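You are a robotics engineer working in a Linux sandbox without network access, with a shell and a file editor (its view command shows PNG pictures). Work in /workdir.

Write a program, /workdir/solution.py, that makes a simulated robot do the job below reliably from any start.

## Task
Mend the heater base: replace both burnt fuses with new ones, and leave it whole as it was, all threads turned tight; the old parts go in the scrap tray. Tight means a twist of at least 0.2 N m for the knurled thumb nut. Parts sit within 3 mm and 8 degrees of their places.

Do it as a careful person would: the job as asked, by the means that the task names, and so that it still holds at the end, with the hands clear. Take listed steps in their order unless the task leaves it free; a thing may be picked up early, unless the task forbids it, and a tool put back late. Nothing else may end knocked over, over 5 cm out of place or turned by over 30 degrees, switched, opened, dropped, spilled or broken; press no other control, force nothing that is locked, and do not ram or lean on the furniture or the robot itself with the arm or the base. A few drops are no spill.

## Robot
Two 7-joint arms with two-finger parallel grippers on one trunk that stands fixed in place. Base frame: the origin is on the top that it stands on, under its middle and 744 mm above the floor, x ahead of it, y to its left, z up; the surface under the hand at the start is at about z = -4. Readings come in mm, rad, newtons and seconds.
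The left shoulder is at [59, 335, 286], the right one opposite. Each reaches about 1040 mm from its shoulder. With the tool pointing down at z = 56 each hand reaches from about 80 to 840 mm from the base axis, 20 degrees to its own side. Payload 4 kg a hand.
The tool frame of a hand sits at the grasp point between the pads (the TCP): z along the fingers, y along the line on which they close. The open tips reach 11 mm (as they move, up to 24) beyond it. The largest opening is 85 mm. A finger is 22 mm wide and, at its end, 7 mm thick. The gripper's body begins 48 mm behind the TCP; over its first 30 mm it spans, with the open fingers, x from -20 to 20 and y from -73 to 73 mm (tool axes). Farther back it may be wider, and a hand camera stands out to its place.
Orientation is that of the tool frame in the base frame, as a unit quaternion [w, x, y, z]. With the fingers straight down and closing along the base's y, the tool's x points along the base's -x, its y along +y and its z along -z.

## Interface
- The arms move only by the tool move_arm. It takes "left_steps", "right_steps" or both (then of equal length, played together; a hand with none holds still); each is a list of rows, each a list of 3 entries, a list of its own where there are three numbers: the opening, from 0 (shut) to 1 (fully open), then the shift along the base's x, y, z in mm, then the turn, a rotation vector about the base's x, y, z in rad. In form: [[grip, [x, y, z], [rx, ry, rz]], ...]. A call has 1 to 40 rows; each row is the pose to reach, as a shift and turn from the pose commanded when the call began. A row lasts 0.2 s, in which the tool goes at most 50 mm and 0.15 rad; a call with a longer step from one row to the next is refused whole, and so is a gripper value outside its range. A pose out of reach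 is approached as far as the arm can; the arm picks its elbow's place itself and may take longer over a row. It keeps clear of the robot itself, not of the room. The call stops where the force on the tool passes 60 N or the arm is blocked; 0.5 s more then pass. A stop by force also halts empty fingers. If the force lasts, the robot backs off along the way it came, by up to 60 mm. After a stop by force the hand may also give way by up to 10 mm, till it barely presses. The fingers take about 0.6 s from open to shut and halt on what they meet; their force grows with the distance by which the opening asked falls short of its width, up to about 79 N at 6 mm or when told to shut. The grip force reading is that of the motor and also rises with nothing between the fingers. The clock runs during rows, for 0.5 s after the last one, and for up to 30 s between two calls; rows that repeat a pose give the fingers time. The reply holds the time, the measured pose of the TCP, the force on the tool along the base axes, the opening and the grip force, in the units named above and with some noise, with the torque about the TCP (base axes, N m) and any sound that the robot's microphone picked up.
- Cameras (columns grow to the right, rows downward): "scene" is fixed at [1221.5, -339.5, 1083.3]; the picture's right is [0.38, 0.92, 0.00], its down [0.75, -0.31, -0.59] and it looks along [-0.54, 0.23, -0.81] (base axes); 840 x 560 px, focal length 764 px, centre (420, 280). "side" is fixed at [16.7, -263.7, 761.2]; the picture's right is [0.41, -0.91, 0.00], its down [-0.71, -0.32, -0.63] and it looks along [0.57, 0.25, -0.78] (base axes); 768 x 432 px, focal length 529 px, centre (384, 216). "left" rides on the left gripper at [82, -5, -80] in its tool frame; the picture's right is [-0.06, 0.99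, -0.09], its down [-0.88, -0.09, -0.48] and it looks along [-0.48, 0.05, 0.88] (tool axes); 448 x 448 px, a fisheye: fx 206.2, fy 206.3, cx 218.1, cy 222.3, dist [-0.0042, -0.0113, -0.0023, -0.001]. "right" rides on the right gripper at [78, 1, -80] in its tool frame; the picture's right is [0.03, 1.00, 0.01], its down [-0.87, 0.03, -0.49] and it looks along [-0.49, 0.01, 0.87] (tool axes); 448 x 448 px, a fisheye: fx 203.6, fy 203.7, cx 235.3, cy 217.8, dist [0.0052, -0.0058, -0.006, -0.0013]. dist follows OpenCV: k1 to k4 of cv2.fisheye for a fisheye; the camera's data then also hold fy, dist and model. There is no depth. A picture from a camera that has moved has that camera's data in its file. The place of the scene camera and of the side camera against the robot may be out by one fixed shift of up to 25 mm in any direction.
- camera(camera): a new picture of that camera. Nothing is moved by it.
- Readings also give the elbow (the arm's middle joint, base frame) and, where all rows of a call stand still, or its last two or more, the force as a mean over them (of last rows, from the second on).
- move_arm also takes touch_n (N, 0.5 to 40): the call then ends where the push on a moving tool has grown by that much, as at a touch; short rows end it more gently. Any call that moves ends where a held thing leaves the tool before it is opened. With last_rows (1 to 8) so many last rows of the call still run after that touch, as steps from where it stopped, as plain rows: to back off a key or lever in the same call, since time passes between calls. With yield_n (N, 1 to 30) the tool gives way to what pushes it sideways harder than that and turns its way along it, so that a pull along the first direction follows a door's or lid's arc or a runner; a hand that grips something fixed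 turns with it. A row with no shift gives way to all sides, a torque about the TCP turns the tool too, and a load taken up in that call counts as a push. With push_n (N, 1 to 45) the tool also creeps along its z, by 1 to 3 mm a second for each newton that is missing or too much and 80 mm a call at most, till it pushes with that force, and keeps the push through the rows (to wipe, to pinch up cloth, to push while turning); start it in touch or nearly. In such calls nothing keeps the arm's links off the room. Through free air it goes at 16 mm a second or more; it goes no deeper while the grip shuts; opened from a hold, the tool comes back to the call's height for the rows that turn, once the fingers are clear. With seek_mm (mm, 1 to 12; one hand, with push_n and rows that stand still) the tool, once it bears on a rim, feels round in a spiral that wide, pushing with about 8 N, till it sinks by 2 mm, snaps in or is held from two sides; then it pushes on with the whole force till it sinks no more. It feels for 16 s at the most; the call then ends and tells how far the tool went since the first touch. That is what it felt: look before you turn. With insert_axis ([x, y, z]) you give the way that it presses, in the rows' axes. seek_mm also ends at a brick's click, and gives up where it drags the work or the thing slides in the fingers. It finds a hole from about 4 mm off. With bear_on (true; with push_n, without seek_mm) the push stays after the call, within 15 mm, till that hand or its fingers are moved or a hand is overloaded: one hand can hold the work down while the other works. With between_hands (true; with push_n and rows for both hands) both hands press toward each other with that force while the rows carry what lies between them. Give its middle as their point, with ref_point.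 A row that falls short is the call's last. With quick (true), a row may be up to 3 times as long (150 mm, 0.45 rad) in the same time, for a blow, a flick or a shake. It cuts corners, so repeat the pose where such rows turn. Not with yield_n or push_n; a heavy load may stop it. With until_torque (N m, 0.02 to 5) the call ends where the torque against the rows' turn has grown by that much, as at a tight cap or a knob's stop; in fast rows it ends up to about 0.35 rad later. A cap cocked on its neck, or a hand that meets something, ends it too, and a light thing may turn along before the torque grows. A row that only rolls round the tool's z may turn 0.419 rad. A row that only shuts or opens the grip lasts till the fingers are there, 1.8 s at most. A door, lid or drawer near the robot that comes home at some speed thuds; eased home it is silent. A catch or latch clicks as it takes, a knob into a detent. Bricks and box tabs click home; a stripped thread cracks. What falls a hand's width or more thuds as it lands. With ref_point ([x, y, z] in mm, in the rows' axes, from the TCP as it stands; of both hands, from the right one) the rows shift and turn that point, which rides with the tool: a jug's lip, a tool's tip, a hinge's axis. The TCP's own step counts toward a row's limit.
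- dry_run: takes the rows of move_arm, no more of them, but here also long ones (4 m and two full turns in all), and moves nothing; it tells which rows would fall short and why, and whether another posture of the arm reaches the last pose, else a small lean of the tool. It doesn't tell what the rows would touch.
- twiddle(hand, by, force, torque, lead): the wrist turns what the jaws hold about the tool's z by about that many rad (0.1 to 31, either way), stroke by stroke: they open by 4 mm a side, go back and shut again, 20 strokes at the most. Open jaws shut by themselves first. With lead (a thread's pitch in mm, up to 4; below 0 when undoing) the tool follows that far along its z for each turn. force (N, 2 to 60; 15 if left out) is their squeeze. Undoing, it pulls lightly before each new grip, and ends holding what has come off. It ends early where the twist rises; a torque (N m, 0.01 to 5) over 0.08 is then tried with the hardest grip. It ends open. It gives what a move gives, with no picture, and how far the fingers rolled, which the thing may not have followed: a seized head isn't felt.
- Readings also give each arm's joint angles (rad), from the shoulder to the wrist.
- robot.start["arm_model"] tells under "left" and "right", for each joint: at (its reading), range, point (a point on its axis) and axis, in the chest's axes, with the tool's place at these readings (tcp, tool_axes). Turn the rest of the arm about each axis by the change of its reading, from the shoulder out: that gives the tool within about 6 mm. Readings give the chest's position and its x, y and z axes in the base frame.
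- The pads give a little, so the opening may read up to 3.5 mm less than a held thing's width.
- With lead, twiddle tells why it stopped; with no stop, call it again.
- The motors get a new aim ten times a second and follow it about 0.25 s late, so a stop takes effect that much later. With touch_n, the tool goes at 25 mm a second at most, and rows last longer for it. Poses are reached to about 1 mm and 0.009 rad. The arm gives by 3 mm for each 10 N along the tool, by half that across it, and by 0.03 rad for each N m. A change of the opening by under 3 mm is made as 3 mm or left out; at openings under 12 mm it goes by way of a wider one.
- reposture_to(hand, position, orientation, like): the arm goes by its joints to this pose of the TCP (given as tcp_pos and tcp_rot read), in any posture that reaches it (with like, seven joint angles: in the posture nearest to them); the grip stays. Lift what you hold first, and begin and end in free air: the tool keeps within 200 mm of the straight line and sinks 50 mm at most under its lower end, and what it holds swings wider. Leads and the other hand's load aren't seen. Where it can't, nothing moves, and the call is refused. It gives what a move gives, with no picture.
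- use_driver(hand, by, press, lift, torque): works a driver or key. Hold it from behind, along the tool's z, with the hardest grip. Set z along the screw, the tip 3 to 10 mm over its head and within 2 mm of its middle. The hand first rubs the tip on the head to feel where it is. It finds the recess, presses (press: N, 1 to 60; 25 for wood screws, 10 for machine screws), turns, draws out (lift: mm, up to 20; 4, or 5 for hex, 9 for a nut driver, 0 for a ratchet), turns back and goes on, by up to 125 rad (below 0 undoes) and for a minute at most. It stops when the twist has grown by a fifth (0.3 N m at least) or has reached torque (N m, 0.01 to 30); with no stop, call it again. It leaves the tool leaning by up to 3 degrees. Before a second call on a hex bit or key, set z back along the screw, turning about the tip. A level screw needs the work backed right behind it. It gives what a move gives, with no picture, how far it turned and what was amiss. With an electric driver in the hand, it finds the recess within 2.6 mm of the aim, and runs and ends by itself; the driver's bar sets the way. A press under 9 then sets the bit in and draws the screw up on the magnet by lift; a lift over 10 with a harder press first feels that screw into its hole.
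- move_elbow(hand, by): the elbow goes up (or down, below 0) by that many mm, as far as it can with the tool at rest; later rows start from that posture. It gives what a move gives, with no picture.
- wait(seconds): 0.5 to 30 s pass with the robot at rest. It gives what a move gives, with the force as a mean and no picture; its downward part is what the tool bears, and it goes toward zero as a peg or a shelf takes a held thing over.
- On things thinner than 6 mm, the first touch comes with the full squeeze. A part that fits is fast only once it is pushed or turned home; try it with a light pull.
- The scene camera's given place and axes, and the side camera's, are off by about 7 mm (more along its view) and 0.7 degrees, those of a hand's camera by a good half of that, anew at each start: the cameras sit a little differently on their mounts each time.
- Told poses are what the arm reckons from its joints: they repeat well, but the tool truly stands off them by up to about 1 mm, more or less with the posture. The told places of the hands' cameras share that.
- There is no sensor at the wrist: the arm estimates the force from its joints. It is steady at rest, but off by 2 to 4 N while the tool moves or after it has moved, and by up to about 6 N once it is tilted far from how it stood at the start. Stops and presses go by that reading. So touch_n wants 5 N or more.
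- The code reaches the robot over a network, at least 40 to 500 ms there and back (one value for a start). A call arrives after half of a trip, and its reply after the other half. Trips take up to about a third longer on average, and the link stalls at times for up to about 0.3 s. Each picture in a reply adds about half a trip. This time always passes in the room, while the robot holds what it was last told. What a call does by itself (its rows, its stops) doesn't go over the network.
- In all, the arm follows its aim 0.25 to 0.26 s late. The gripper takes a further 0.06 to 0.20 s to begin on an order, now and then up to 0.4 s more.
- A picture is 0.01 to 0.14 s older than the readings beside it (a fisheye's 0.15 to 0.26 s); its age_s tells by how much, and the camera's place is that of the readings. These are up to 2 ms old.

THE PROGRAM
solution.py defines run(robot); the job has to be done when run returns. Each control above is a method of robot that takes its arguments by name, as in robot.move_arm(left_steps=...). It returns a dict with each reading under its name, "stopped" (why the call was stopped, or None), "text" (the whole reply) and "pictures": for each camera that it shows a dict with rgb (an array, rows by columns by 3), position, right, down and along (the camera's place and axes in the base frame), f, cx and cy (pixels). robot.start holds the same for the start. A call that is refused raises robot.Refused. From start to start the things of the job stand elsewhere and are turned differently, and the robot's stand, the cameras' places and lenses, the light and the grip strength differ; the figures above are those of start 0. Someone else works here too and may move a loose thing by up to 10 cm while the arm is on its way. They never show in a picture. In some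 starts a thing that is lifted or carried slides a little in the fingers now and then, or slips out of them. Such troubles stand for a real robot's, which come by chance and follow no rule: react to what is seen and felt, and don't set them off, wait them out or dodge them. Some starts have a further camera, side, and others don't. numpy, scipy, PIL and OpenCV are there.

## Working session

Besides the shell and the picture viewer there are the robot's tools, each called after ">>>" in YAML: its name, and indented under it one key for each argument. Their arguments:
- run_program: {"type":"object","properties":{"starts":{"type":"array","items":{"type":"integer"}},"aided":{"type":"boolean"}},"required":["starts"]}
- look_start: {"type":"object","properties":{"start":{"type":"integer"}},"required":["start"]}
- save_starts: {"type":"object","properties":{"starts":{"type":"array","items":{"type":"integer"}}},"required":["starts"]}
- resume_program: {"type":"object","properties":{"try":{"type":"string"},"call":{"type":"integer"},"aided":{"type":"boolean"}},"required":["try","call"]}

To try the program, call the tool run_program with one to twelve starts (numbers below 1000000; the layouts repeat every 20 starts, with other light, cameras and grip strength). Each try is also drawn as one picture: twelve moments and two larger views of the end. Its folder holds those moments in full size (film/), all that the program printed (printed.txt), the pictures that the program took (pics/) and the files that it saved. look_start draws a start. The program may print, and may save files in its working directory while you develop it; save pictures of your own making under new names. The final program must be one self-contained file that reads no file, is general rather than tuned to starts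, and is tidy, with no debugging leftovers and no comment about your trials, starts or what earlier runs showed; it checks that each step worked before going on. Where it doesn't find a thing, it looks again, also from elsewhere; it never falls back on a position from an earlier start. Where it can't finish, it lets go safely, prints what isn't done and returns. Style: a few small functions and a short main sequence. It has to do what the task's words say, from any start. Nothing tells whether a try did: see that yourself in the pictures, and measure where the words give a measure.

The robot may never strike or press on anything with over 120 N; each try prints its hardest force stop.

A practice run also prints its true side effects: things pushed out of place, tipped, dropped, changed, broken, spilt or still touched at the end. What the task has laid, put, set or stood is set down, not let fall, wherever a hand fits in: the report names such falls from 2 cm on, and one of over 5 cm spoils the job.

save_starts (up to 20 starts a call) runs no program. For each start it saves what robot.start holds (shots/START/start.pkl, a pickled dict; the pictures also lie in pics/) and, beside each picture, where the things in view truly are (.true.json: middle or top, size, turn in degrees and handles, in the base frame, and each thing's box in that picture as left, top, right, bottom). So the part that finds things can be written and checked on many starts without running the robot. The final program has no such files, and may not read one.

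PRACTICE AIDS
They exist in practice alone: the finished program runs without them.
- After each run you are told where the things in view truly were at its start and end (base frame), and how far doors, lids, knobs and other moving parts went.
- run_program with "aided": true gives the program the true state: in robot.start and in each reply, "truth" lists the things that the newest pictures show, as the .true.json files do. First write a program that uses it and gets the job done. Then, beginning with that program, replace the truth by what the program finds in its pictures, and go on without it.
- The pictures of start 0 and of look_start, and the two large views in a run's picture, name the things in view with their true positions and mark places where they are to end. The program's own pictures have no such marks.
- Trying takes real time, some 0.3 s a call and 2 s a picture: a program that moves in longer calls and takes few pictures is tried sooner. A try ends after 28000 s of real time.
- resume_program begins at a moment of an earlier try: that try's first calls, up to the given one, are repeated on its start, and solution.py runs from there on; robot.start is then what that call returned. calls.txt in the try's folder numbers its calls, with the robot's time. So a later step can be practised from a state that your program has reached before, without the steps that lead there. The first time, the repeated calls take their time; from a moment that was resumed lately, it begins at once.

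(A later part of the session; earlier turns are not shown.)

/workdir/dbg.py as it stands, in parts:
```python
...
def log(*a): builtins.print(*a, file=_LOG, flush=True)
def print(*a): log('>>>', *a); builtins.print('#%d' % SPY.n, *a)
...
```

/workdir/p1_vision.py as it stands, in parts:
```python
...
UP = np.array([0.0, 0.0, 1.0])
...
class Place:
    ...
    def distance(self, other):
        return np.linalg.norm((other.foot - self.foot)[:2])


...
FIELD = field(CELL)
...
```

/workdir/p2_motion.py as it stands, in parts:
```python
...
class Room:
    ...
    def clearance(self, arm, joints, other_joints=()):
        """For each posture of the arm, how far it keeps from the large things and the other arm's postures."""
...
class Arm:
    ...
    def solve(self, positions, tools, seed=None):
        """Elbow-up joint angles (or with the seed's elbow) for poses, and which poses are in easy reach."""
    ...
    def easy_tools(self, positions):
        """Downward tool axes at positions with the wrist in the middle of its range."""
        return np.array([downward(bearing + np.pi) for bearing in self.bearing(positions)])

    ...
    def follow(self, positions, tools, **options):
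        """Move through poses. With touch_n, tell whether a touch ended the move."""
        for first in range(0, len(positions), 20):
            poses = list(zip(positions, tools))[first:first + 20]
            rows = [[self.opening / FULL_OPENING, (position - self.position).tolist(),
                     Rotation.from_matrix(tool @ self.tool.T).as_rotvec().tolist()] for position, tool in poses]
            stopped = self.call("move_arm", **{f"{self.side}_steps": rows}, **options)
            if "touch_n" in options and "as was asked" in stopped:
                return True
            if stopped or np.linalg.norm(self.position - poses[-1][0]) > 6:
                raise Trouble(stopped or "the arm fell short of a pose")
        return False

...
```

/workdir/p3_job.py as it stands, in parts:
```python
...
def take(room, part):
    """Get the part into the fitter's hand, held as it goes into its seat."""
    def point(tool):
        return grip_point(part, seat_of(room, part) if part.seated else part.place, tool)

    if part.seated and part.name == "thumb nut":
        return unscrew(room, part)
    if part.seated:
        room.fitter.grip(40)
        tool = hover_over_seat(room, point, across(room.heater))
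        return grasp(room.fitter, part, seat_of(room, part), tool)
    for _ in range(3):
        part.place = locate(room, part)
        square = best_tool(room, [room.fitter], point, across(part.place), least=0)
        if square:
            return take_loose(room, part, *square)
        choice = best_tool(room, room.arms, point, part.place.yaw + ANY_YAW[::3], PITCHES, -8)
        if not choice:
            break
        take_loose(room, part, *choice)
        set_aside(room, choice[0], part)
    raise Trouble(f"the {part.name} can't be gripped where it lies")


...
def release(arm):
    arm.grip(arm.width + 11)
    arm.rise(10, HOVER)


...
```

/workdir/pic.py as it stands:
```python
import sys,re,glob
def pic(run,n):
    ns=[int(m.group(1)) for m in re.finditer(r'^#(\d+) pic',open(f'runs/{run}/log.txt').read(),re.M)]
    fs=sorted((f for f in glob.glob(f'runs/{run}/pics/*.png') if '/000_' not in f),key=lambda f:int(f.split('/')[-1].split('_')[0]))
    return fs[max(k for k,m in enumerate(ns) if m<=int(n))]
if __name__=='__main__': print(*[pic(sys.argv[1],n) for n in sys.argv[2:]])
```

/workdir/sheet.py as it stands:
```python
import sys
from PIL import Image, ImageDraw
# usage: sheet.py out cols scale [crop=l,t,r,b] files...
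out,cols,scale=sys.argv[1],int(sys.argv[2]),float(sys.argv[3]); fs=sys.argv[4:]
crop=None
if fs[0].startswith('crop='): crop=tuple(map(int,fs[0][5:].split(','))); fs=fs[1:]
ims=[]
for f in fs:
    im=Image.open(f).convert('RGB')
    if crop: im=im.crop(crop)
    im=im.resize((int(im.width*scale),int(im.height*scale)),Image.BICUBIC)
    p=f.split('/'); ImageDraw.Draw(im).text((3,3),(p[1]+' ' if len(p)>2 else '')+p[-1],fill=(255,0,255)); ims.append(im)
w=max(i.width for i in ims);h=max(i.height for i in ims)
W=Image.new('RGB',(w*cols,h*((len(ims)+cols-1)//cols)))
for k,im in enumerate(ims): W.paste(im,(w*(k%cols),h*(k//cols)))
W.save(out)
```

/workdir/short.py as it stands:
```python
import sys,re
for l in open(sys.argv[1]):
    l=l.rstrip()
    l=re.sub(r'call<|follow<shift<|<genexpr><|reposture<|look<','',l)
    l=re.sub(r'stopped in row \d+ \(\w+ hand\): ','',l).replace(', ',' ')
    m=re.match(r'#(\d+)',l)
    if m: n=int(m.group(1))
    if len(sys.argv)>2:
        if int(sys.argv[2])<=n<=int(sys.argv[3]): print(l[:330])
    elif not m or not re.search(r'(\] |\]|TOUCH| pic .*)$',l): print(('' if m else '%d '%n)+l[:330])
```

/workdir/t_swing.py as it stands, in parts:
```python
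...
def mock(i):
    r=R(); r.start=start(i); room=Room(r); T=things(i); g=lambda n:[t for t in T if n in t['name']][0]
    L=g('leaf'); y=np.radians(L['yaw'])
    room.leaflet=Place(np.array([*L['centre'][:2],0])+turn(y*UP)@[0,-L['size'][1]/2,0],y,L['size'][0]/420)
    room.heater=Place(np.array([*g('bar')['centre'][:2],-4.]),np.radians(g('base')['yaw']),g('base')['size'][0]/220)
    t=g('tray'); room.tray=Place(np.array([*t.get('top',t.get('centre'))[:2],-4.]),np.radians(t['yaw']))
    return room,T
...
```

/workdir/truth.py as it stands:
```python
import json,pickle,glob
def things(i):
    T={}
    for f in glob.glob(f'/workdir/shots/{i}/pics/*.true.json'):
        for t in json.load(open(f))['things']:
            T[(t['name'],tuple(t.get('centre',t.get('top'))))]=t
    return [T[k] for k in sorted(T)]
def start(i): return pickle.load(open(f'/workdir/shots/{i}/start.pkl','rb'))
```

```bash
cd /workdir; sed -i 's/set_aside(room, choice\[0\], part)/set_aside(room, part, choice[0])/' p3_job.py
tw(){ python short.py runs/014_start$1/log.txt | grep "rolled\|twists" | sed 's/fingers rolled//;s/stopped: //;s/unscrew<take<move//;s/screw_on<move//;s/it turns too hard or the strokes slip at about/HARD/' | head -$2 | cut -c1-170; }; for k in 40 52 55; do echo $k; tw $k 8; done; echo 41; tw 41 12; for k in 43 46 48 50; do echo $k; tw $k 9 | tail -2; done
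```

```text
40
#40 r  t170 [566.1 15.8 75.9] F [0.0 -1.0 0.2] Mz -0.13 w 38.8 0.0 q3,7 [-0.663 2.747] : -13.963 | strokes: 5
#42 r  t241 [566.1 16.0 77.0] F [0.9 0.0 -1.0] Mz -0.24 w 37.7 0.0 q3,7 [-0.728 2.717] : -12.566 | strokes: 5
#44 r  t319 [566.6 16.5 76.2] F [-0.4 1.4 -1.6] Mz -0.11 w 37.2 0.1 q3,7 [-0.339 1.059] : -10.577 | strokes: 6
#46 r  t389 [567.2 16.6 75.6] F [-0.3 0.4 0.2] Mz -0.07 w 38.4 0.1 q3,7 [-0.534 1.81] : -6.912 | strokes: 8
#48 r  t454 [566.3 16.9 75.6] F [0.4 1.1 0.9] Mz 0.19 w 37.2 0.0 q3,7 [-0.745 2.731] : -10.489 | strokes: 5
#50 r  t523 [566.1 16.5 75.5] F [-1.3 0.1 1.3] Mz -0.08 w 38.8 0.0 q3,7 [-0.084 0.047] : -6.405 | strokes: 6
#59 r  t579 [566.3 16.0 78.6] F [-0.1 0.3 -0.3] Mz -0.04 w 25.6 39.3 q3,7 [-0.574 2.793] : -7.679 | strokes: 3 | it has come off its thread and is still held
52
#43 r  t163 [475.7 -21.9 76.5] F [0.3 0.9 0.3] Mz -0.02 w 41.6 0.2 q3,7 [-0.792 2.902] : -8.046 | strokes: 7
#45 r  t237 [475.1 -21.0 80.4] F [0.3 1.3 -0.1] Mz -0.11 w 41.6 0.1 q3,7 [-0.911 2.85] : -12.566 | strokes: 5
#47 r  t308 [474.8 -21.9 77.5] F [1.5 2.0 0.0] Mz -0.04 w 41.2 0.0 q3,7 [-0.93 2.806] : -12.566 | strokes: 5
#49 r  t357 [476.3 -20.5 77.0] F [1.2 2.5 -0.8] Mz -0.01 w 41.2 0.0 q3,7 [-0.049 -0.169] : -3.578 | strokes: 5 | HARD 1.39 N m
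#51 r  t370 [476.2 -19.8 76.1] F [0.6 2.6 -0.7] Mz -0.2 w 42.4 0.1 q3,7 [-0.094 -0.047] : -0.122 | strokes: 2 | HARD 1.14 N m
#53 r  t385 [475.8 -20.7 76.3] F [0.2 1.6 0.7] Mz -0.1 w 42.8 0.1 q3,7 [-0.204 0.264] : -0.367 | strokes: 2 | HARD 1.40 N m
#64 r  t418 [476.5 -21.4 74.6] F [1.2 3.8 -1.5] Mz 0.07 w 42.4 0.0 q3,7 [-0.11 1.801] : -0.122 | strokes: 2 | HARD 1.18 N m
#66 r  t442 [476.8 -22.3 76.5] F [-1.2 3.0 -0.4] Mz 0.01 w 42.4 0.1 q3,7 [-0.11 1.587] : -0.82 | strokes: 3 | HARD 1.40 N m
55
#42 r  t157 [301.8 254.8 77.7] F [0.9 -2.8 -0.1] Mz 0.02 w 38.0 0.1 q3,7 [-0.705 2.765] : -14.486 | strokes: 6
#44 r  t228 [301.7 255.8 78.3] F [-0.9 -2.7 0.4] Mz 0.11 w 38.0 0.1 q3,7 [-0.75 2.752] : -12.566 | strokes: 5
#46 r  t287 [302.4 255.9 76.2] F [0.4 -2.5 0.2] Mz 0.07 w 37.6 0.1 q3,7 [-0.045 -0.34] : -3.787 | strokes: 6 | HARD 1.29 N m
#48 r  t312 [302.0 255.7 75.3] F [0.9 -1.4 0.3] Mz 0.03 w 37.2 0.1 q3,7 [-0.044 -0.384] : -0.96 | strokes: 3 | HARD 1.27 N m
#50 r  t345 [301.4 255.6 74.9] F [-0.1 -3.2 -0.4] Mz 0.06 w 36.4 0.0 q3,7 [-0.063 -0.346] : -1.047 | strokes: 4 | HARD 1.29 N m
#52 r  t379 [301.7 256.0 75.4] F [-1.6 -2.5 0.1] Mz -0.02 w 37.6 0.0 q3,7 [0.068 -0.92] : -1.414 | strokes: 4 | HARD 1.29 N m
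#61 r  t429 [302.5 255.9 74.1] F [-0.5 -3.8 1.2] Mz 0.15 w 37.2 0.1 q3,7 [-0.183 1.452] : -1.292 | strokes: 4 | HARD 1.30 N m
#63 r  t461 [303.1 255.7 75.2] F [-1.1 -2.1 1.0] Mz -0.02 w 36.8 0.1 q3,7 [-0.239 1.492] : -1.047 | strokes: 4 | HARD 1.28 N m
41
#38 l  t156 [221.9 23.8 81.9] F [-0.4 1.6 -1.0] Mz -0.13 w 42.0 0.0 q3,7 [0.782 -2.955] : -14.486 | strokes: 6
#40 l  t226 [221.9 23.3 83.8] F [-0.4 0.9 -1.0] Mz -0.09 w 42.0 0.1 q3,7 [0.799 -2.929] : -12.566 | strokes: 5
#42 l  t297 [223.2 23.4 84.5] F [-1.3 1.1 -1.7] Mz -0.1 w 42.0 0.1 q3,7 [0.92 -2.836] : -12.566 | strokes: 5
#44 l  t397 [222.4 23.2 86.9] F [-2.5 -0.1 -0.8] Mz -0.16 w 27.3 70.4 q3,7 [-0.339 0.309] : -9.268 | strokes: 10 | it has come off its thread and is still held
#240 l  t754 [222.2 23.9 84.8] F [-1.3 0.2 -1.8] Mz -0.02 w 42.0 0.1 q3,7 [-1.236 2.932] : 14.835 | strokes: 6
#242 l  t827 [222.7 23.9 79.7] F [-0.6 -0.3 -0.5] Mz -0.41 w 42.3 0.1 q3,7 [-1.267 2.911] : 15.708 | strokes: 6
#244 l  t887 [222.4 23.7 79.8] F [-1.3 1.2 -1.1] Mz -0.04 w 41.1 0.1 q3,7 [-1.274 2.902] : 12.566 | strokes: 5
#246 l  t911 [222.5 24.2 82.0] F [-2.9 0.4 -1.2] Mz -0.08 w 41.1 0.0 q3,7 [-0.384 0.073] : 0.471 | strokes: 2 | the twist at the wrist rose to the torque asked for
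255 twists [-0.05 -0.05  0.06  0.45  0.5   0.26]
43
#38 r  t163 [428.4 23.6 81.3] F [0.8 -1.8 -1.6] Mz 0.33 w 38.1 0.0 q3,7 [-0.824 2.836] : -13.788 | strokes: 5
#40 r  t233 [428.9 22.2 86.7] F [3.1 -1.2 -3.0] Mz 0.04 w 25.2 76.7 q3,7 [-0.97 2.936] : -12.741 | strokes: 5 | it has come off its thread and is still held
46
#42 r  t240 [347.2 88.5 81.4] F [-3.4 -0.4 0.2] Mz -0.11 w 37.2 0.1 q3,7 [-1.016 2.918] : -12.741 | strokes: 5
#44 r  t260 [348.4 88.3 83.0] F [-1.7 -0.1 -1.6] Mz -0.15 w 24.4 48.6 q3,7 [-0.991 2.766] : -2.967 | strokes: 2 | it has come off its thread and is still held
48
#46 l  t294 [205.8 5.0 81.7] F [0.9 -0.3 -0.7] Mz -0.03 w 40.1 0.1 q3,7 [0.808 -2.944] : -12.566 | strokes: 5
#48 l  t314 [205.6 5.1 84.3] F [0.1 -0.7 -2.1] Mz -0.04 w 26.9 81.1 q3,7 [0.941 -2.859] : -3.142 | strokes: 2 | it has come off its thread and is still held
50
#40 r  t227 [331.9 83.6 73.2] F [1.6 0.3 0.0] Mz 0.21 w 37.5 0.1 q3,7 [-1.026 2.892] : -12.566 | strokes: 5
#42 r  t279 [332.2 83.8 77.6] F [1.2 -0.1 0.0] Mz -0.01 w 24.9 53.8 q3,7 [-1.031 2.885] : -9.425 | strokes: 4 | it has come off its thread and is still held
```

```bash
cd /workdir && sed -n 47,50p runs/014_start52/calls.txt; cat > e6.py <<'E'

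def run(robot):
    def nut():
        robot.camera(camera='right'); log('R', [(t['name'][:5], t['centre'], t['yaw'], t['tilt']) for t in SPY.truth if 'nut' in t['name'] or 'bar' in t['name']])
    nut()
    robot.move_arm(right_steps=[[0,[0,0,0],[0,0,0]]]*3); nut()
    r = robot.move_arm(right_steps=[[0,[0,0,1.5*k],[0,0,0]] for k in range(1,9)], touch_n=12); nut()
    if r['stopped']:
        r = robot.move_arm(right_steps=[[0,[0,0,0],[0,0,.05*k]] for k in range(1,15)], until_torque=1); nut()
        r = robot.move_arm(right_steps=[[0,[0,0,1.5*k],[0,0,0]] for k in range(1,9)], touch_n=12); nut()
E
cat p1_vision.py e6.py dbg.py > solution.py
```

```text
47 307.5 s twiddle
48 308.5 s move_arm
49 356.8 s twiddle
50 357.8 s move_arm
```

>>> resume_program:
  try: "014_start52"
  call: 49
  aided: true

```text
start 52: the program ran to its end; ended at 363 s after 5 calls; force stops 0; side effects: cm nut is still touched; picture: runs/015_start52/film.png
truly, at the start (base frame, mm): clamp bar middle [476.0, -21.0, 42.0], turned -7.0 degrees; new fuse middle [193.0, 118.0, 1.0], turned -55.0 degrees; new fuse middle [221.0, 11.0, 1.0], turned 89.0 degrees; knurled thumb nut middle [476.0, -21.0, 56.0], turned -7.0 degrees; burnt fuse middle [473.0, -47.0, 35.0], turned -7.0 degrees; burnt fuse middle [479.0, 4.0, 35.0], turned -7.0 degrees; scrap tray top [725.0, -144.0, -4.0], turned 11.0 degrees; leaflet middle [595.0, 226.0, 120.0], turned 3.0 degrees; coffee maker heater base middle [439.0, -17.0, 35.0], turned -7.0 degrees; scrap tray middle [725.0, -144.0, 7.0], turned 11.0 degrees
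truly, at the end (base frame, mm): clamp bar middle [476.0, -22.0, 42.0], turned -6.0 degrees; new fuse middle [193.0, 118.0, 1.0], turned -55.0 degrees; new fuse middle [221.0, 11.0, 1.0], turned 89.0 degrees; knurled thumb nut middle [476.0, -21.0, 73.0], turned -88.0 degrees; burnt fuse middle [473.0, -47.0, 35.0], turned -7.0 degrees; burnt fuse middle [479.0, 4.0, 35.0], turned -7.0 degrees; scrap tray top [725.0, -144.0, -4.0], turned 11.0 degrees; coffee maker heater base middle [439.0, -17.0, 35.0], turned -7.0 degrees; leaflet middle [595.0, 226.0, 120.0], turned 3.0 degrees; scrap tray middle [725.0, -144.0, 7.0], turned 11.0 degrees
```

```bash
cd /workdir; python short.py runs/015_start52/log.txt 0 99 | grep -v pic; python sheet.py tmp/a.png 3 3 crop=135,170,335,370 $(ls runs/015_start52/pics/*right.png | tail -3)
```

```text
R [('clamp' [476.0 -22.0 42.0] -7.0 0) ('knurl' [476.0 -21.0 62.0] -88.0 0)]
#2 r  t359 [476.6 -20.7 77.3] F [1.3 2.5 -0.6] Mz -0.02 w 28.3 58.6 q3,7 [-0.049 -0.169]
R [('clamp' [476.0 -22.0 42.0] -7.0 0) ('knurl' [476.0 -21.0 62.0] -88.0 0)]
#4 r  t362 [476.5 -20.0 88.7] F [-1.9 2.8 -0.8] Mz -0.14 w 28.3 59.2 q3,7 [-0.051 -0.169]
R [('clamp' [476.0 -22.0 42.0] -6.0 0) ('knurl' [476.0 -21.0 73.0] -88.0 0)]
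```

View /workdir/tmp/a.png

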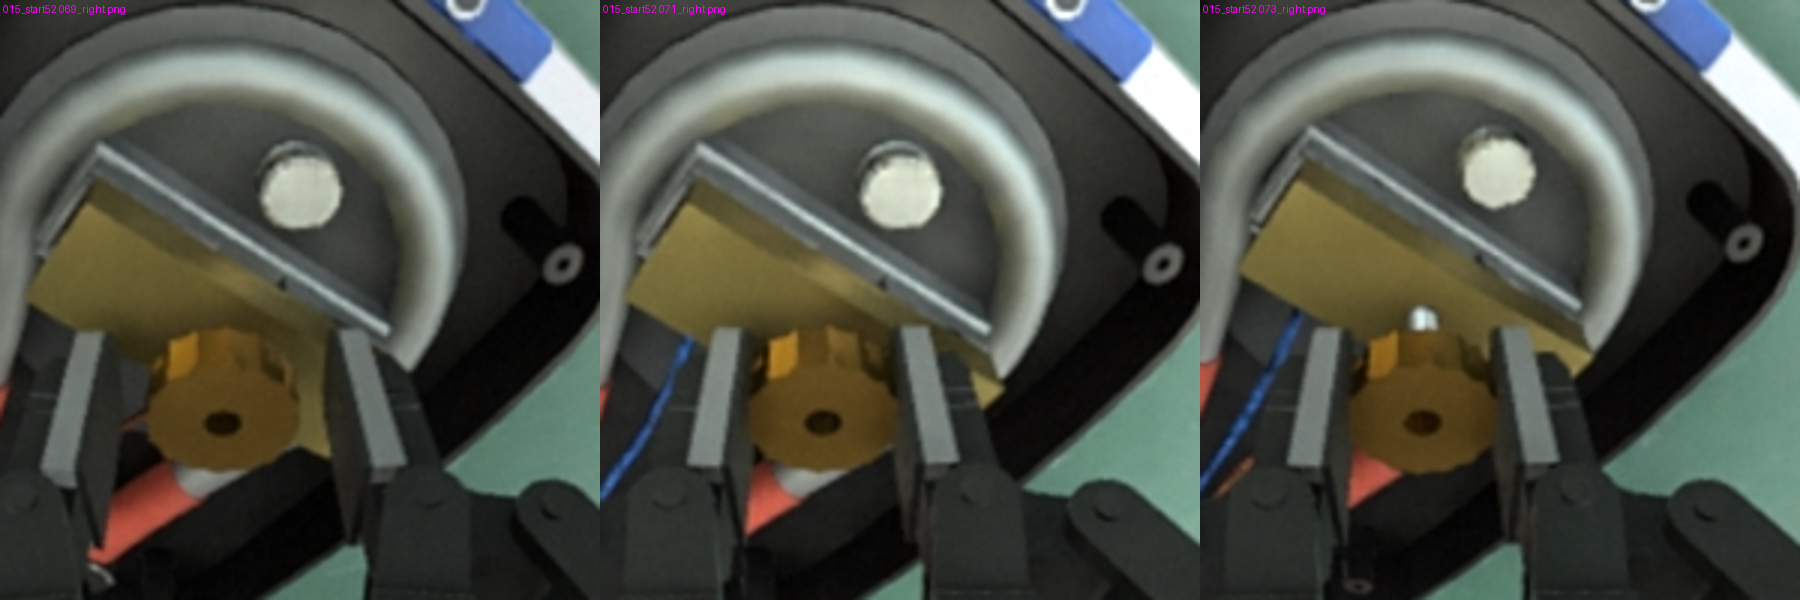

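```bash
cd /workdir
cat > e6.py <<'E'

def run(robot):
    def nut():
        robot.camera(camera='right'); log('R', [(t['name'][:5], t['centre'], t['yaw'], t['tilt']) for t in SPY.truth if 'nut' in t['name'] or 'base' in t['name']])
    def go(g, z, a, n, **k): return robot.move_arm(right_steps=[[g,[0,0,z*i/n],[0,0,a*i/n]] for i in range(1,n+1)], **k)
    go(.47, 0, -4.2, 11)
    for k in range(3):
        go(0,0,0,1); go(0,0,1.6,4); go(.47,0,0,1); nut(); go(.47,0,-1.6,4)
    go(0,0,0,1); nut(); z0 = go(0,0,0,2)['right_tcp_pos'][2]
    for t in (5, 8):
        z = go(0,10,0,5,touch_n=t)['right_tcp_pos'][2]; nut(); go(0,z0-z,0,3)
    for k in range(4): go(0,2,0,1)
    nut(); go(0,-8,0,4); go(.47,0,0,1)
    for k, (n, t) in enumerate(((4,.5),(8,.5),(8,.4),(6,.5),(6,.5),(6,.5),(6,.5),(6,.5),(6,.5))):
        go(.47,0,1.6,4); go(0,0,0,1); r = go(0,0,-1.6,n,until_torque=t); go(.47,0,0,1); nut()
        if r['stopped'] and k > 3: break
E
cat p1_vision.py e6.py dbg.py > solution.py
```

```text
(no output)
```

>>> resume_program:
  try: "014_start52"
  call: 43
  aided: true

```text
start 52: the program ran to its end; ended at 272 s after 77 calls; force stops 0; side effects: the hand isn't clear of cm nut; picture: runs/016_start52/film.png
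truly, at the start (base frame, mm): clamp bar middle [476.0, -21.0, 42.0], turned -7.0 degrees; new fuse middle [193.0, 118.0, 1.0], turned -55.0 degrees; new fuse middle [221.0, 11.0, 1.0], turned 89.0 degrees; knurled thumb nut middle [476.0, -21.0, 56.0], turned -7.0 degrees; burnt fuse middle [473.0, -47.0, 35.0], turned -7.0 degrees; burnt fuse middle [479.0, 4.0, 35.0], turned -7.0 degrees; scrap tray top [725.0, -144.0, -4.0], turned 11.0 degrees; leaflet middle [595.0, 226.0, 120.0], turned 3.0 degrees; coffee maker heater base middle [439.0, -17.0, 35.0], turned -7.0 degrees; scrap tray middle [725.0, -144.0, 7.0], turned 11.0 degrees
truly, at the end (base frame, mm): clamp bar middle [476.0, -21.0, 42.0], turned -6.0 degrees; new fuse middle [193.0, 118.0, 1.0], turned -55.0 degrees; new fuse middle [221.0, 11.0, 1.0], turned 89.0 degrees; knurled thumb nut middle [476.0, -21.0, 56.0], turned 1.0 degrees; burnt fuse middle [473.0, -47.0, 35.0], turned -7.0 degrees; burnt fuse middle [478.0, 4.0, 35.0], turned -7.0 degrees; scrap tray top [725.0, -144.0, -4.0], turned 11.0 degrees; coffee maker heater base middle [439.0, -17.0, 35.0], turned -7.0 degrees; leaflet middle [595.0, 226.0, 120.0], turned 3.0 degrees; scrap tray middle [725.0, -144.0, 7.0], turned 11.0 degrees
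```

```bash
cd /workdir; python short.py runs/016_start52/log.txt 0 999 | grep -v "pic\|w 39\|w 40" | cut -c1-130; for k in 45 54 59; do python short.py runs/014_start$k/log.txt 0 99 | tail -7 | head -2 | cut -c1-130; python short.py runs/014_start$k/log.txt | head -1; done; python short.py runs/014_start41/log.txt 149 157 | cut -c1-130;  python short.py runs/014_start48/log.txt 117 143 | grep -v "pic\|travel" | cut -c1-130; python short.py runs/014_start41/log.txt | grep "heater\|seated\|fit\|close\|again" | cut -c1-130
```

```text
#1 r go t168 [475.9 -20.9 76.5] F [-0.8 0.6 -0.7] Mz -0.11 w 41.6 0.1 q3,7 [0.204 -0.576]
#2 r go t169 [476.1 -21.1 76.6] F [-0.2 1.5 0.0] Mz -0.08 w 28.3 59.1 q3,7 [0.204 -0.572]
#3 r go t171 [476.1 -21.1 77.0] F [-0.2 1.2 1.1] Mz -0.06 w 28.3 58.7 q3,7 [-0.934 0.244]
R [('knurl' [476.0 -21.0 58.0] -175.0 0) ('coffe' [439.0 -17.0 35.0] -7.0 0)]
#7 r go t176 [476.0 -21.3 76.5] F [0.0 2.4 -0.9] Mz -0.06 w 28.3 58.2 q3,7 [0.204 -0.576]
#8 r go t178 [476.0 -21.9 76.8] F [0.4 2.5 0.0] Mz -0.01 w 28.3 58.4 q3,7 [-0.935 0.246]
R [('knurl' [476.0 -22.0 58.0] -83.0 0) ('coffe' [439.0 -17.0 35.0] -7.0 0)]
#12 r go t183 [475.7 -20.8 76.5] F [1.3 1.9 -0.1] Mz -0.04 w 27.9 59.1 q3,7 [0.204 -0.571]
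#13 r go t185 [476.0 -22.1 77.0] F [-0.2 1.6 -2.2] Mz 0.02 w 27.9 59.0 q3,7 [-0.932 0.248]
R [('knurl' [477.0 -21.0 58.0] 9.0 0) ('coffe' [439.0 -17.0 35.0] -7.0 0)]
#17 r go t190 [476.0 -21.4 76.7] F [0.4 3.6 0.2] Mz -0.1 w 28.9 59.1 q3,7 [0.206 -0.574]
R [('knurl' [477.0 -21.0 58.0] 9.0 0) ('coffe' [439.0 -17.0 35.0] -7.0 0)]
#19 r go t192 [476.0 -21.4 76.7] F [0.4 3.8 0.2] Mz -0.1 w 28.9 58.6 q3,7 [0.206 -0.574]
#20 r go t193 [475.3 -21.9 76.8] F [2.5 2.6 -4.7] Mz 0.02 w 28.9 58.6 q3,7 [0.206 -0.574] TOUCH
R [('knurl' [476.0 -22.0 58.0] 9.0 0) ('coffe' [439.0 -17.0 35.0] -7.0 0)]
#22 r go t195 [476.0 -21.1 76.7] F [0.9 2.0 -4.2] Mz 0.06 w 28.9 59.1 q3,7 [0.206 -0.576]
#23 r go t197 [475.9 -21.8 87.7] F [1.2 1.5 -5.9] Mz -0.16 w 28.9 59.1 q3,7 [0.209 -0.579]
R [('knurl' [476.0 -22.0 69.0] 9.0 0) ('coffe' [439.0 -17.0 46.0] -7.0 0)]
#25 r go t199 [475.8 -21.5 76.7] F [1.1 2.1 -1.9] Mz 0.01 w 28.9 58.7 q3,7 [0.204 -0.576]
#26 r go t200 [475.7 -21.4 78.1] F [0.6 -0.6 -4.5] Mz -0.09 w 28.9 58.7 q3,7 [0.206 -0.578]
#27 r go t201 [475.6 -21.6 80.7] F [0.5 0.6 -5.2] Mz -0.2 w 28.9 59.0 q3,7 [0.206 -0.579]
#28 r go t202 [475.8 -21.3 82.3] F [0.2 1.5 -7.2] Mz -0.24 w 28.9 58.1 q3,7 [0.208 -0.579]
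#29 r go t203 [475.9 -21.3 84.3] F [0.4 1.4 -3.9] Mz -0.24 w 28.9 58.5 q3,7 [0.208 -0.579]
R [('knurl' [476.0 -21.0 66.0] 9.0 0) ('coffe' [439.0 -17.0 42.0] -7.0 0)]
#31 r go t205 [475.7 -21.4 76.7] F [0.4 2.9 -1.5] Mz 0.1 w 28.9 58.8 q3,7 [0.204 -0.576]
#34 r go t210 [475.8 -21.0 76.2] F [-1.0 1.2 -0.7] Mz 0.06 w 27.9 59.2 q3,7 [-0.929 0.241]
#35 r go t212 [475.9 -21.4 75.8] F [0.2 1.9 1.0] Mz -0.01 w 27.9 58.4 q3,7 [0.206 -0.574]
R [('knurl' [476.0 -22.0 58.0] -82.0 0) ('coffe' [439.0 -17.0 35.0] -7.0 0)]
#39 r go t218 [475.6 -21.6 77.0] F [0.9 2.4 -0.1] Mz -0.1 w 28.3 58.4 q3,7 [-0.929 0.248]
#40 r go t221 [475.8 -22.0 76.6] F [0.2 1.6 0.1] Mz 0.0 w 28.3 58.4 q3,7 [-0.546 -1.134]
R [('knurl' [476.0 -22.0 58.0] -174.0 0) ('coffe' [439.0 -17.0 35.0] -7.0 0)]
#44 r go t226 [475.8 -21.4 76.3] F [2.2 2.7 -0.6] Mz 0.01 w 28.3 58.6 q3,7 [-1.283 0.068]
#45 r go t228 [476.1 -21.9 76.0] F [-0.1 2.1 0.8] Mz -0.07 w 28.3 58.8 q3,7 [-1.009 -1.431]
R [('knurl' [476.0 -22.0 57.0] 94.0 0) ('coffe' [439.0 -17.0 35.0] -7.0 0)]
#49 r go t234 [476.0 -21.4 76.3] F [-0.3 2.0 0.5] Mz 0.01 w 28.3 58.3 q3,7 [-1.339 0.038]
#50 r go t236 [475.6 -21.3 75.9] F [2.2 1.2 -0.8] Mz -0.01 w 28.3 59.1 q3,7 [-0.269 -0.939]
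R [('knurl' [476.0 -21.0 57.0] 2.0 0) ('coffe' [439.0 -16.0 35.0] -7.0 0)]
#54 r go t241 [475.9 -21.8 76.4] F [1.8 0.1 0.6] Mz -0.07 w 28.9 58.8 q3,7 [-1.007 0.199]
#55 r go t243 [475.4 -20.9 76.0] F [0.7 1.6 1.0] Mz 0.03 w 28.9 58.8 q3,7 [0.124 -0.642]
R [('knurl' [477.0 -21.0 57.0] -89.0 0) ('coffe' [439.0 -16.0 35.0] -7.0 0)]
#59 r go t248 [475.8 -21.9 76.4] F [1.4 1.2 -0.3] Mz 0.02 w 27.9 58.2 q3,7 [-1.004 0.201]
#60 r go t250 [475.1 -21.3 75.9] F [-0.7 4.3 -0.5] Mz -0.04 w 27.9 58.2 q3,7 [0.126 -0.634]
R [('knurl' [477.0 -22.0 57.0] 179.0 0) ('coffe' [439.0 -17.0 35.0] -7.0 0)]
#64 r go t255 [476.1 -21.5 76.8] F [0.5 3.3 1.9] Mz -0.03 w 28.9 58.6 q3,7 [-1.002 0.206]
#65 r go t257 [475.5 -21.2 76.5] F [1.6 2.7 -0.7] Mz -0.07 w 28.9 57.9 q3,7 [0.127 -0.642]
R [('knurl' [476.0 -21.0 56.0] 87.0 0) ('coffe' [439.0 -16.0 35.0] -7.0 0)]
#69 r go t262 [475.7 -21.5 76.8] F [-0.5 1.8 0.0] Mz 0.04 w 27.6 58.8 q3,7 [-1.0 0.204]
#70 r go t264 [475.7 -21.4 76.5] F [0.8 1.5 0.7] Mz 0.14 w 27.6 58.9 q3,7 [0.129 -0.627]
R [('knurl' [476.0 -21.0 56.0] -5.0 0) ('coffe' [439.0 -17.0 35.0] -7.0 0)]
#74 r go t269 [475.9 -21.1 76.7] F [-0.9 0.8 -2.3] Mz 0.03 w 28.9 58.1 q3,7 [-0.998 0.197]
#75 r go t270 [475.5 -20.0 76.8] F [2.9 2.8 0.4] Mz -0.12 w 28.3 59.3 q3,7 [-0.923 0.126] the torque grew by the amount asked; the
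R [('knurl' [476.0 -21.0 56.0] 1.0 0) ('coffe' [439.0 -17.0 35.0] -7.0 0)]
#21 pic right measure
#22 pic scene fixed_views<free_spots<measure
8 <[333.45 185.13   0.  ] 224.1 1.055> <[138.4  127.82   0.  ] 62.5 1.018> <[418.9   88.17   0.  ] 220.0 0.983>
#21 pic right measure
#22 pic scene fixed_views<free_spots<measure
8 <[222.62 198.78   0.  ] 260.3 0.884> <[175.51  22.86   0.  ] 102.6 0.924> <[422.8  108.19   0.  ] 264.5 0.985>
#23 pic side fixed_views<free_spots<measure
#24 r stay<grip<measure t45 [253.4 248.5 125.0] F [0.6 -1.0 0.0] Mz 0.12 w 24.8 0.1 q3,7 [-0.058 1.981]
8 <[253.27 248.22   0.  ] 261.5 0.951> <[192.19 -24.21   0.  ] 66.7 0.962> <[391.34 258.46   0.  ] 249.9 0.942>
#149 l travel<approach t554 [509.8 203.0 83.4] F [-1.1 -0.5 -1.9] Mz -0.03 w 39.9 0.0 q3,7 [-0.037 1.763]
#150 pic left take_loose<take<move
again new fuse <[508.6  201.69  -4.3 ] 329.0 1.057> 0.8214285714285714 ERR [ 0.6  -0.31] -0 tilt 0
#151 l stay<grip<grasp t556 [509.7 203.0 83.3] F [-1.0 -0.6 -1.8] Mz -0.03 w 31.2 0.0 q3,7 [-0.037 1.763]
#152 l <genexpr> t558 [507.3 200.8 52.4] F [-0.2 2.1 -0.8] Mz 0.18 w 31.2 0.1 q3,7 [-0.049 1.782]
#153 l <genexpr> t559 [509.2 201.8 41.8] F [-1.3 1.3 -1.4] Mz -0.06 w 31.2 0.1 q3,7 [-0.051 1.789]
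#154 l <genexpr> t561 [508.1 202.0 28.1] F [-0.4 -0.3 -0.9] Mz 0.02 w 31.2 0.0 q3,7 [-0.054 1.787]
#155 l stay<grip<grasp t562 [508.3 202.1 28.6] F [-0.6 0.9 -2.5] Mz 0.04 w 14.1 0.1 q3,7 [-0.056 1.789]
#156 l stay<grip<release t564 [508.3 202.1 28.6] F [-0.6 0.9 -2.4] Mz 0.04 w 25.2 0.1 q3,7 [-0.056 1.789]
#157 l follow<rise<release t566 [508.3 201.8 84.2] F [-1.3 1.0 -1.2] Mz -0.03 w 25.2 0.0 q3,7 [-0.073 1.785]
>>> new fuse: the fingers missed the new fuse
close new fuse <[257.26 236.1   -3.2 ] -129.5 1.006> 0.98 ERR [-0.74  0.1 ] 1 tilt 0
#122 l stay<grip<take_loose t425 [255.3 194.5 116.7] F [0.3 -1.4 -0.5] Mz 0.01 w 40.1 0.1 q3,7 [0.007 -2.538]
again new fuse <[257.19 236.1   -3.2 ] -128.8 1.006> 0.8333333333333334 ERR [-0.81  0.1 ] 1 tilt 0
#125 l stay<grip<grasp t435 [260.9 232.7 83.9] F [-0.5 -1.2 0.7] Mz -0.08 w 29.9 0.0 q3,7 [-0.021 0.11]
#126 l <genexpr> t437 [261.4 233.9 52.1] F [-0.6 0.1 0.4] Mz -0.05 w 29.9 0.1 q3,7 [-0.014 0.108]
#127 l <genexpr> t438 [260.1 232.4 42.2] F [-0.5 -0.4 -0.2] Mz -0.01 w 29.9 0.0 q3,7 [-0.01 0.098]
#128 l <genexpr> t440 [261.1 233.7 28.6] F [-0.8 -0.6 1.1] Mz -0.04 w 29.9 0.1 q3,7 [0.0 0.091]
#129 l stay<grip<grasp t441 [261.1 233.7 28.7] F [-0.8 -0.7 1.2] Mz -0.04 w 13.9 0.1 q3,7 [0.0 0.091]
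#130 l stay<grip<release t443 [261.1 233.7 28.6] F [-0.8 -0.7 1.1] Mz -0.04 w 24.8 0.1 q3,7 [0.0 0.091]
#131 l follow<rise<release t444 [261.2 233.8 84.6] F [0.2 0.2 -2.7] Mz 0.0 w 24.8 0.0 q3,7 [-0.026 0.113]
>>> new fuse: the fingers missed the new fuse
#132 l follow<rise<move t446 [260.6 233.4 129.4] F [0.5 0.0 -0.5] Mz -0.03 w 24.8 0.1 q3,7 [-0.038 0.133]
close new fuse <[291.72 313.49  -3.2 ] -129.5 1.006> 0.8 ERR [-1.28 -0.51] 1 tilt 0
#137 l stay<grip<take_loose t458 [325.3 333.9 117.2] F [-1.5 -0.9 -0.2] Mz 0.05 w 40.1 0.1 q3,7 [-0.033 2.625]
again new fuse <[291.64 314.23  -3.2 ] -129.3 1.006> 0.8518518518518519 ERR [-1.36  0.23] 1 tilt 0
#140 l stay<grip<grasp t466 [295.0 310.4 83.8] F [1.5 -1.7 0.3] Mz 0.02 w 29.9 0.0 q3,7 [-0.003 0.346]
#141 l <genexpr> t469 [295.7 311.3 52.4] F [0.4 -2.3 0.8] Mz 0.06 w 29.9 0.0 q3,7 [0.017 0.318]
#142 l <genexpr> t470 [295.5 311.6 41.5] F [-1.0 -1.2 0.0] Mz 0.05 w 29.9 0.0 q3,7 [0.03 0.304]
#143 l <genexpr> t472 [294.8 310.7 29.2] F [-0.3 -1.4 0.6] Mz 0.1 w 29.9 0.2 q3,7 [0.038 0.291]
34 heater [0.6  0.19] 0.55
58 heater [-0.03  0.16] 0.69
78 heater [-1.54 -0.83] 0.64
102 heater [0.73 1.09] 0.69
121 close new fuse <[295.74 -98.12  -4.3 ] -115.2 1.057> 0.43 ERR [-2.26 -4.12] -0 tilt 0
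124 again new fuse <[298.9  -95.35  -4.3 ] -115.1 1.057> 0.6964285714285714 ERR [ 0.9  -1.35] -0 tilt 0
133 heater [-0.49 -0.59] 0.69
136 fit new fuse [-0.18  0.12  0.57]
139 seated new fuse [-0.09  0.5   0.  ] 0.2 0.48
147 close new fuse <[509.16 202.6   -4.3 ] 331.8 1.057> 0.64 ERR [1.16 0.6 ] 3 tilt 0
150 again new fuse <[508.6  201.69  -4.3 ] 329.0 1.057> 0.8214285714285714 ERR [ 0.6  -0.31] -0 tilt 0
162 close new fuse <[469.92 248.63  -4.3 ] 147.9 1.057> 0.57 ERR [ 0.92 -0.37] 1 tilt 0
165 again new fuse <[469.24 248.38  -4.3 ] 148.0 1.057> 0.8214285714285714 ERR [ 0.24 -0.62] 1 tilt 0
174 heater [ 0.39 -0.59] 0.66
177 fit new fuse [-0.02  0.37  0.47]
180 seated new fuse [0.53 1.42 0.  ] 1.3 0.64
183 close clamp bar <[519.77  60.24  -4.3 ] -115.7 1.057> 1.0 ERR [0.77 0.24] 0 tilt 0
186 again clamp bar <[519.63  59.93  -4.3 ] -115.6 1.057> 0.9178082191780822 ERR [ 0.63 -0.07] 0 tilt 0
195 heater [-0.05  0.2 ] 0.61
198 fit clamp bar [ 0.01 -0.31  0.25]
201 seated clamp bar [-0.17 -0.75  0.  ] -0.0 0.92
204 close thumb nut <[423.94 203.14  -4.3 ] 43.7 1.057> 0.78 ERR [-0.06  0.14] 43 tilt 0
207 again thumb nut <[425.18 202.53  -4.3 ] 30.7 1.057> 0.5185185185185185 ERR [ 1.18 -0.47] 30 tilt 0
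215 heater [-0.04 -0.31] 0.29
215 >>> thumb nut: the heater is not seen clearly
226 close thumb nut <[471.98 109.37  -4.3 ] 122.6 1.057> 0.74 ERR [-0.02  0.37] -5 tilt 0
228 again thumb nut <[471.16 108.1   -4.3 ] 125.9 1.057> 0.6666666666666666 ERR [-0.84 -0.9 ] -2 tilt 0
236 heater [-0.35  0.12] 0.32
239 fit thumb nut [ 0.79 -0.14  7.67]
```

```bash
cd /workdir
cat > t_route.py <<'E'
from t_swing import *
np.set_printoptions(suppress=True,precision=2,linewidth=200)
for i in (5,14,19,10,15):
    room,T=mock(i); arm=room.arms[1]
    spots=(FIELD+room.heater.foot[2]*UP)[::3,::3].reshape(-1,3)
    reach=np.linalg.norm((spots-arm.shoulder)[:,:2],axis=1)
    F=[np.linalg.norm(spots-t['centre'],axis=1)-10 for t in T if 'new' in t['name']]
    space=np.min([room.distance(spots),room.distance(spots+130*UP)-50,*F],0)
    for need,far in ((70,170),(45,200)):
        cost=np.linalg.norm(spots-room.heater.foot,axis=1)+20*np.maximum(abs(reach-480)-far,0)+20*np.maximum(need-space,0)
        S=spots[np.argsort(cost)[:3]]; P=S+100*UP; q,ok=arm.solve(P,arm.easy_tools(P))
        print(i,room.heater.foot[:2],need,S[:,:2].tolist(),ok,room.clearance(arm,q))
E
python t_route.py; python sheet.py tmp/a.png 4 1 $(python pic.py 014_start41 215) runs/014_start45/pics/0{1,2}*scene.png 2>/dev/null || python sheet.py tmp/a.png 3 .7 $(python pic.py 014_start41 215) $(python pic.py 014_start45 22) $(python pic.py 014_start59 22)
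```

```text
5 [336. 182.] 70 [[-80.0, 180.0], [-80.0, 204.0], [-56.0, 180.0]] [ True  True  True] [-73.71 -67.77 -89.35]
5 [336. 182.] 45 [[232.0, 300.0], [208.0, 276.0], [232.0, 324.0]] [ True  True  True] [42.56 27.11 40.29]
14 [224. 199.] 70 [[-80.0, 204.0], [-80.0, 180.0], [-56.0, 180.0]] [ True  True  True] [-67.6  -73.6  -89.23]
14 [224. 199.] 45 [[352.0, 156.0], [352.0, 132.0], [88.0, 180.0]] [ True  True  True] [ 37.97  42.58 -17.23]
19 [254. 248.] 70 [[-80.0, 204.0], [-80.0, 180.0], [-56.0, 180.0]] [ True  True  True] [-67.66 -73.6  -89.23]
19 [254. 248.] 45 [[256.0, 108.0], [232.0, 108.0], [208.0, 108.0]] [ True  True  True] [59.13 61.13 54.78]
10 [332.  84.] 70 [[208.0, 204.0], [232.0, 228.0], [184.0, 180.0]] [ True  True  True] [40.55 46.64 44.96]
10 [332.  84.] 45 [[232.0, 180.0], [256.0, 204.0], [208.0, 156.0]] [ True  True  True] [45.05 42.01 52.83]
15 [302. 256.] 70 [[448.0, -60.0], [424.0, -84.0], [448.0, -84.0]] [ True  True  True] [27.84 56.9  52.47]
15 [302. 256.] 45 [[160.0, 204.0], [352.0, 108.0], [160.0, 180.0]] [ True  True  True] [18.3 41.  29.3]
```

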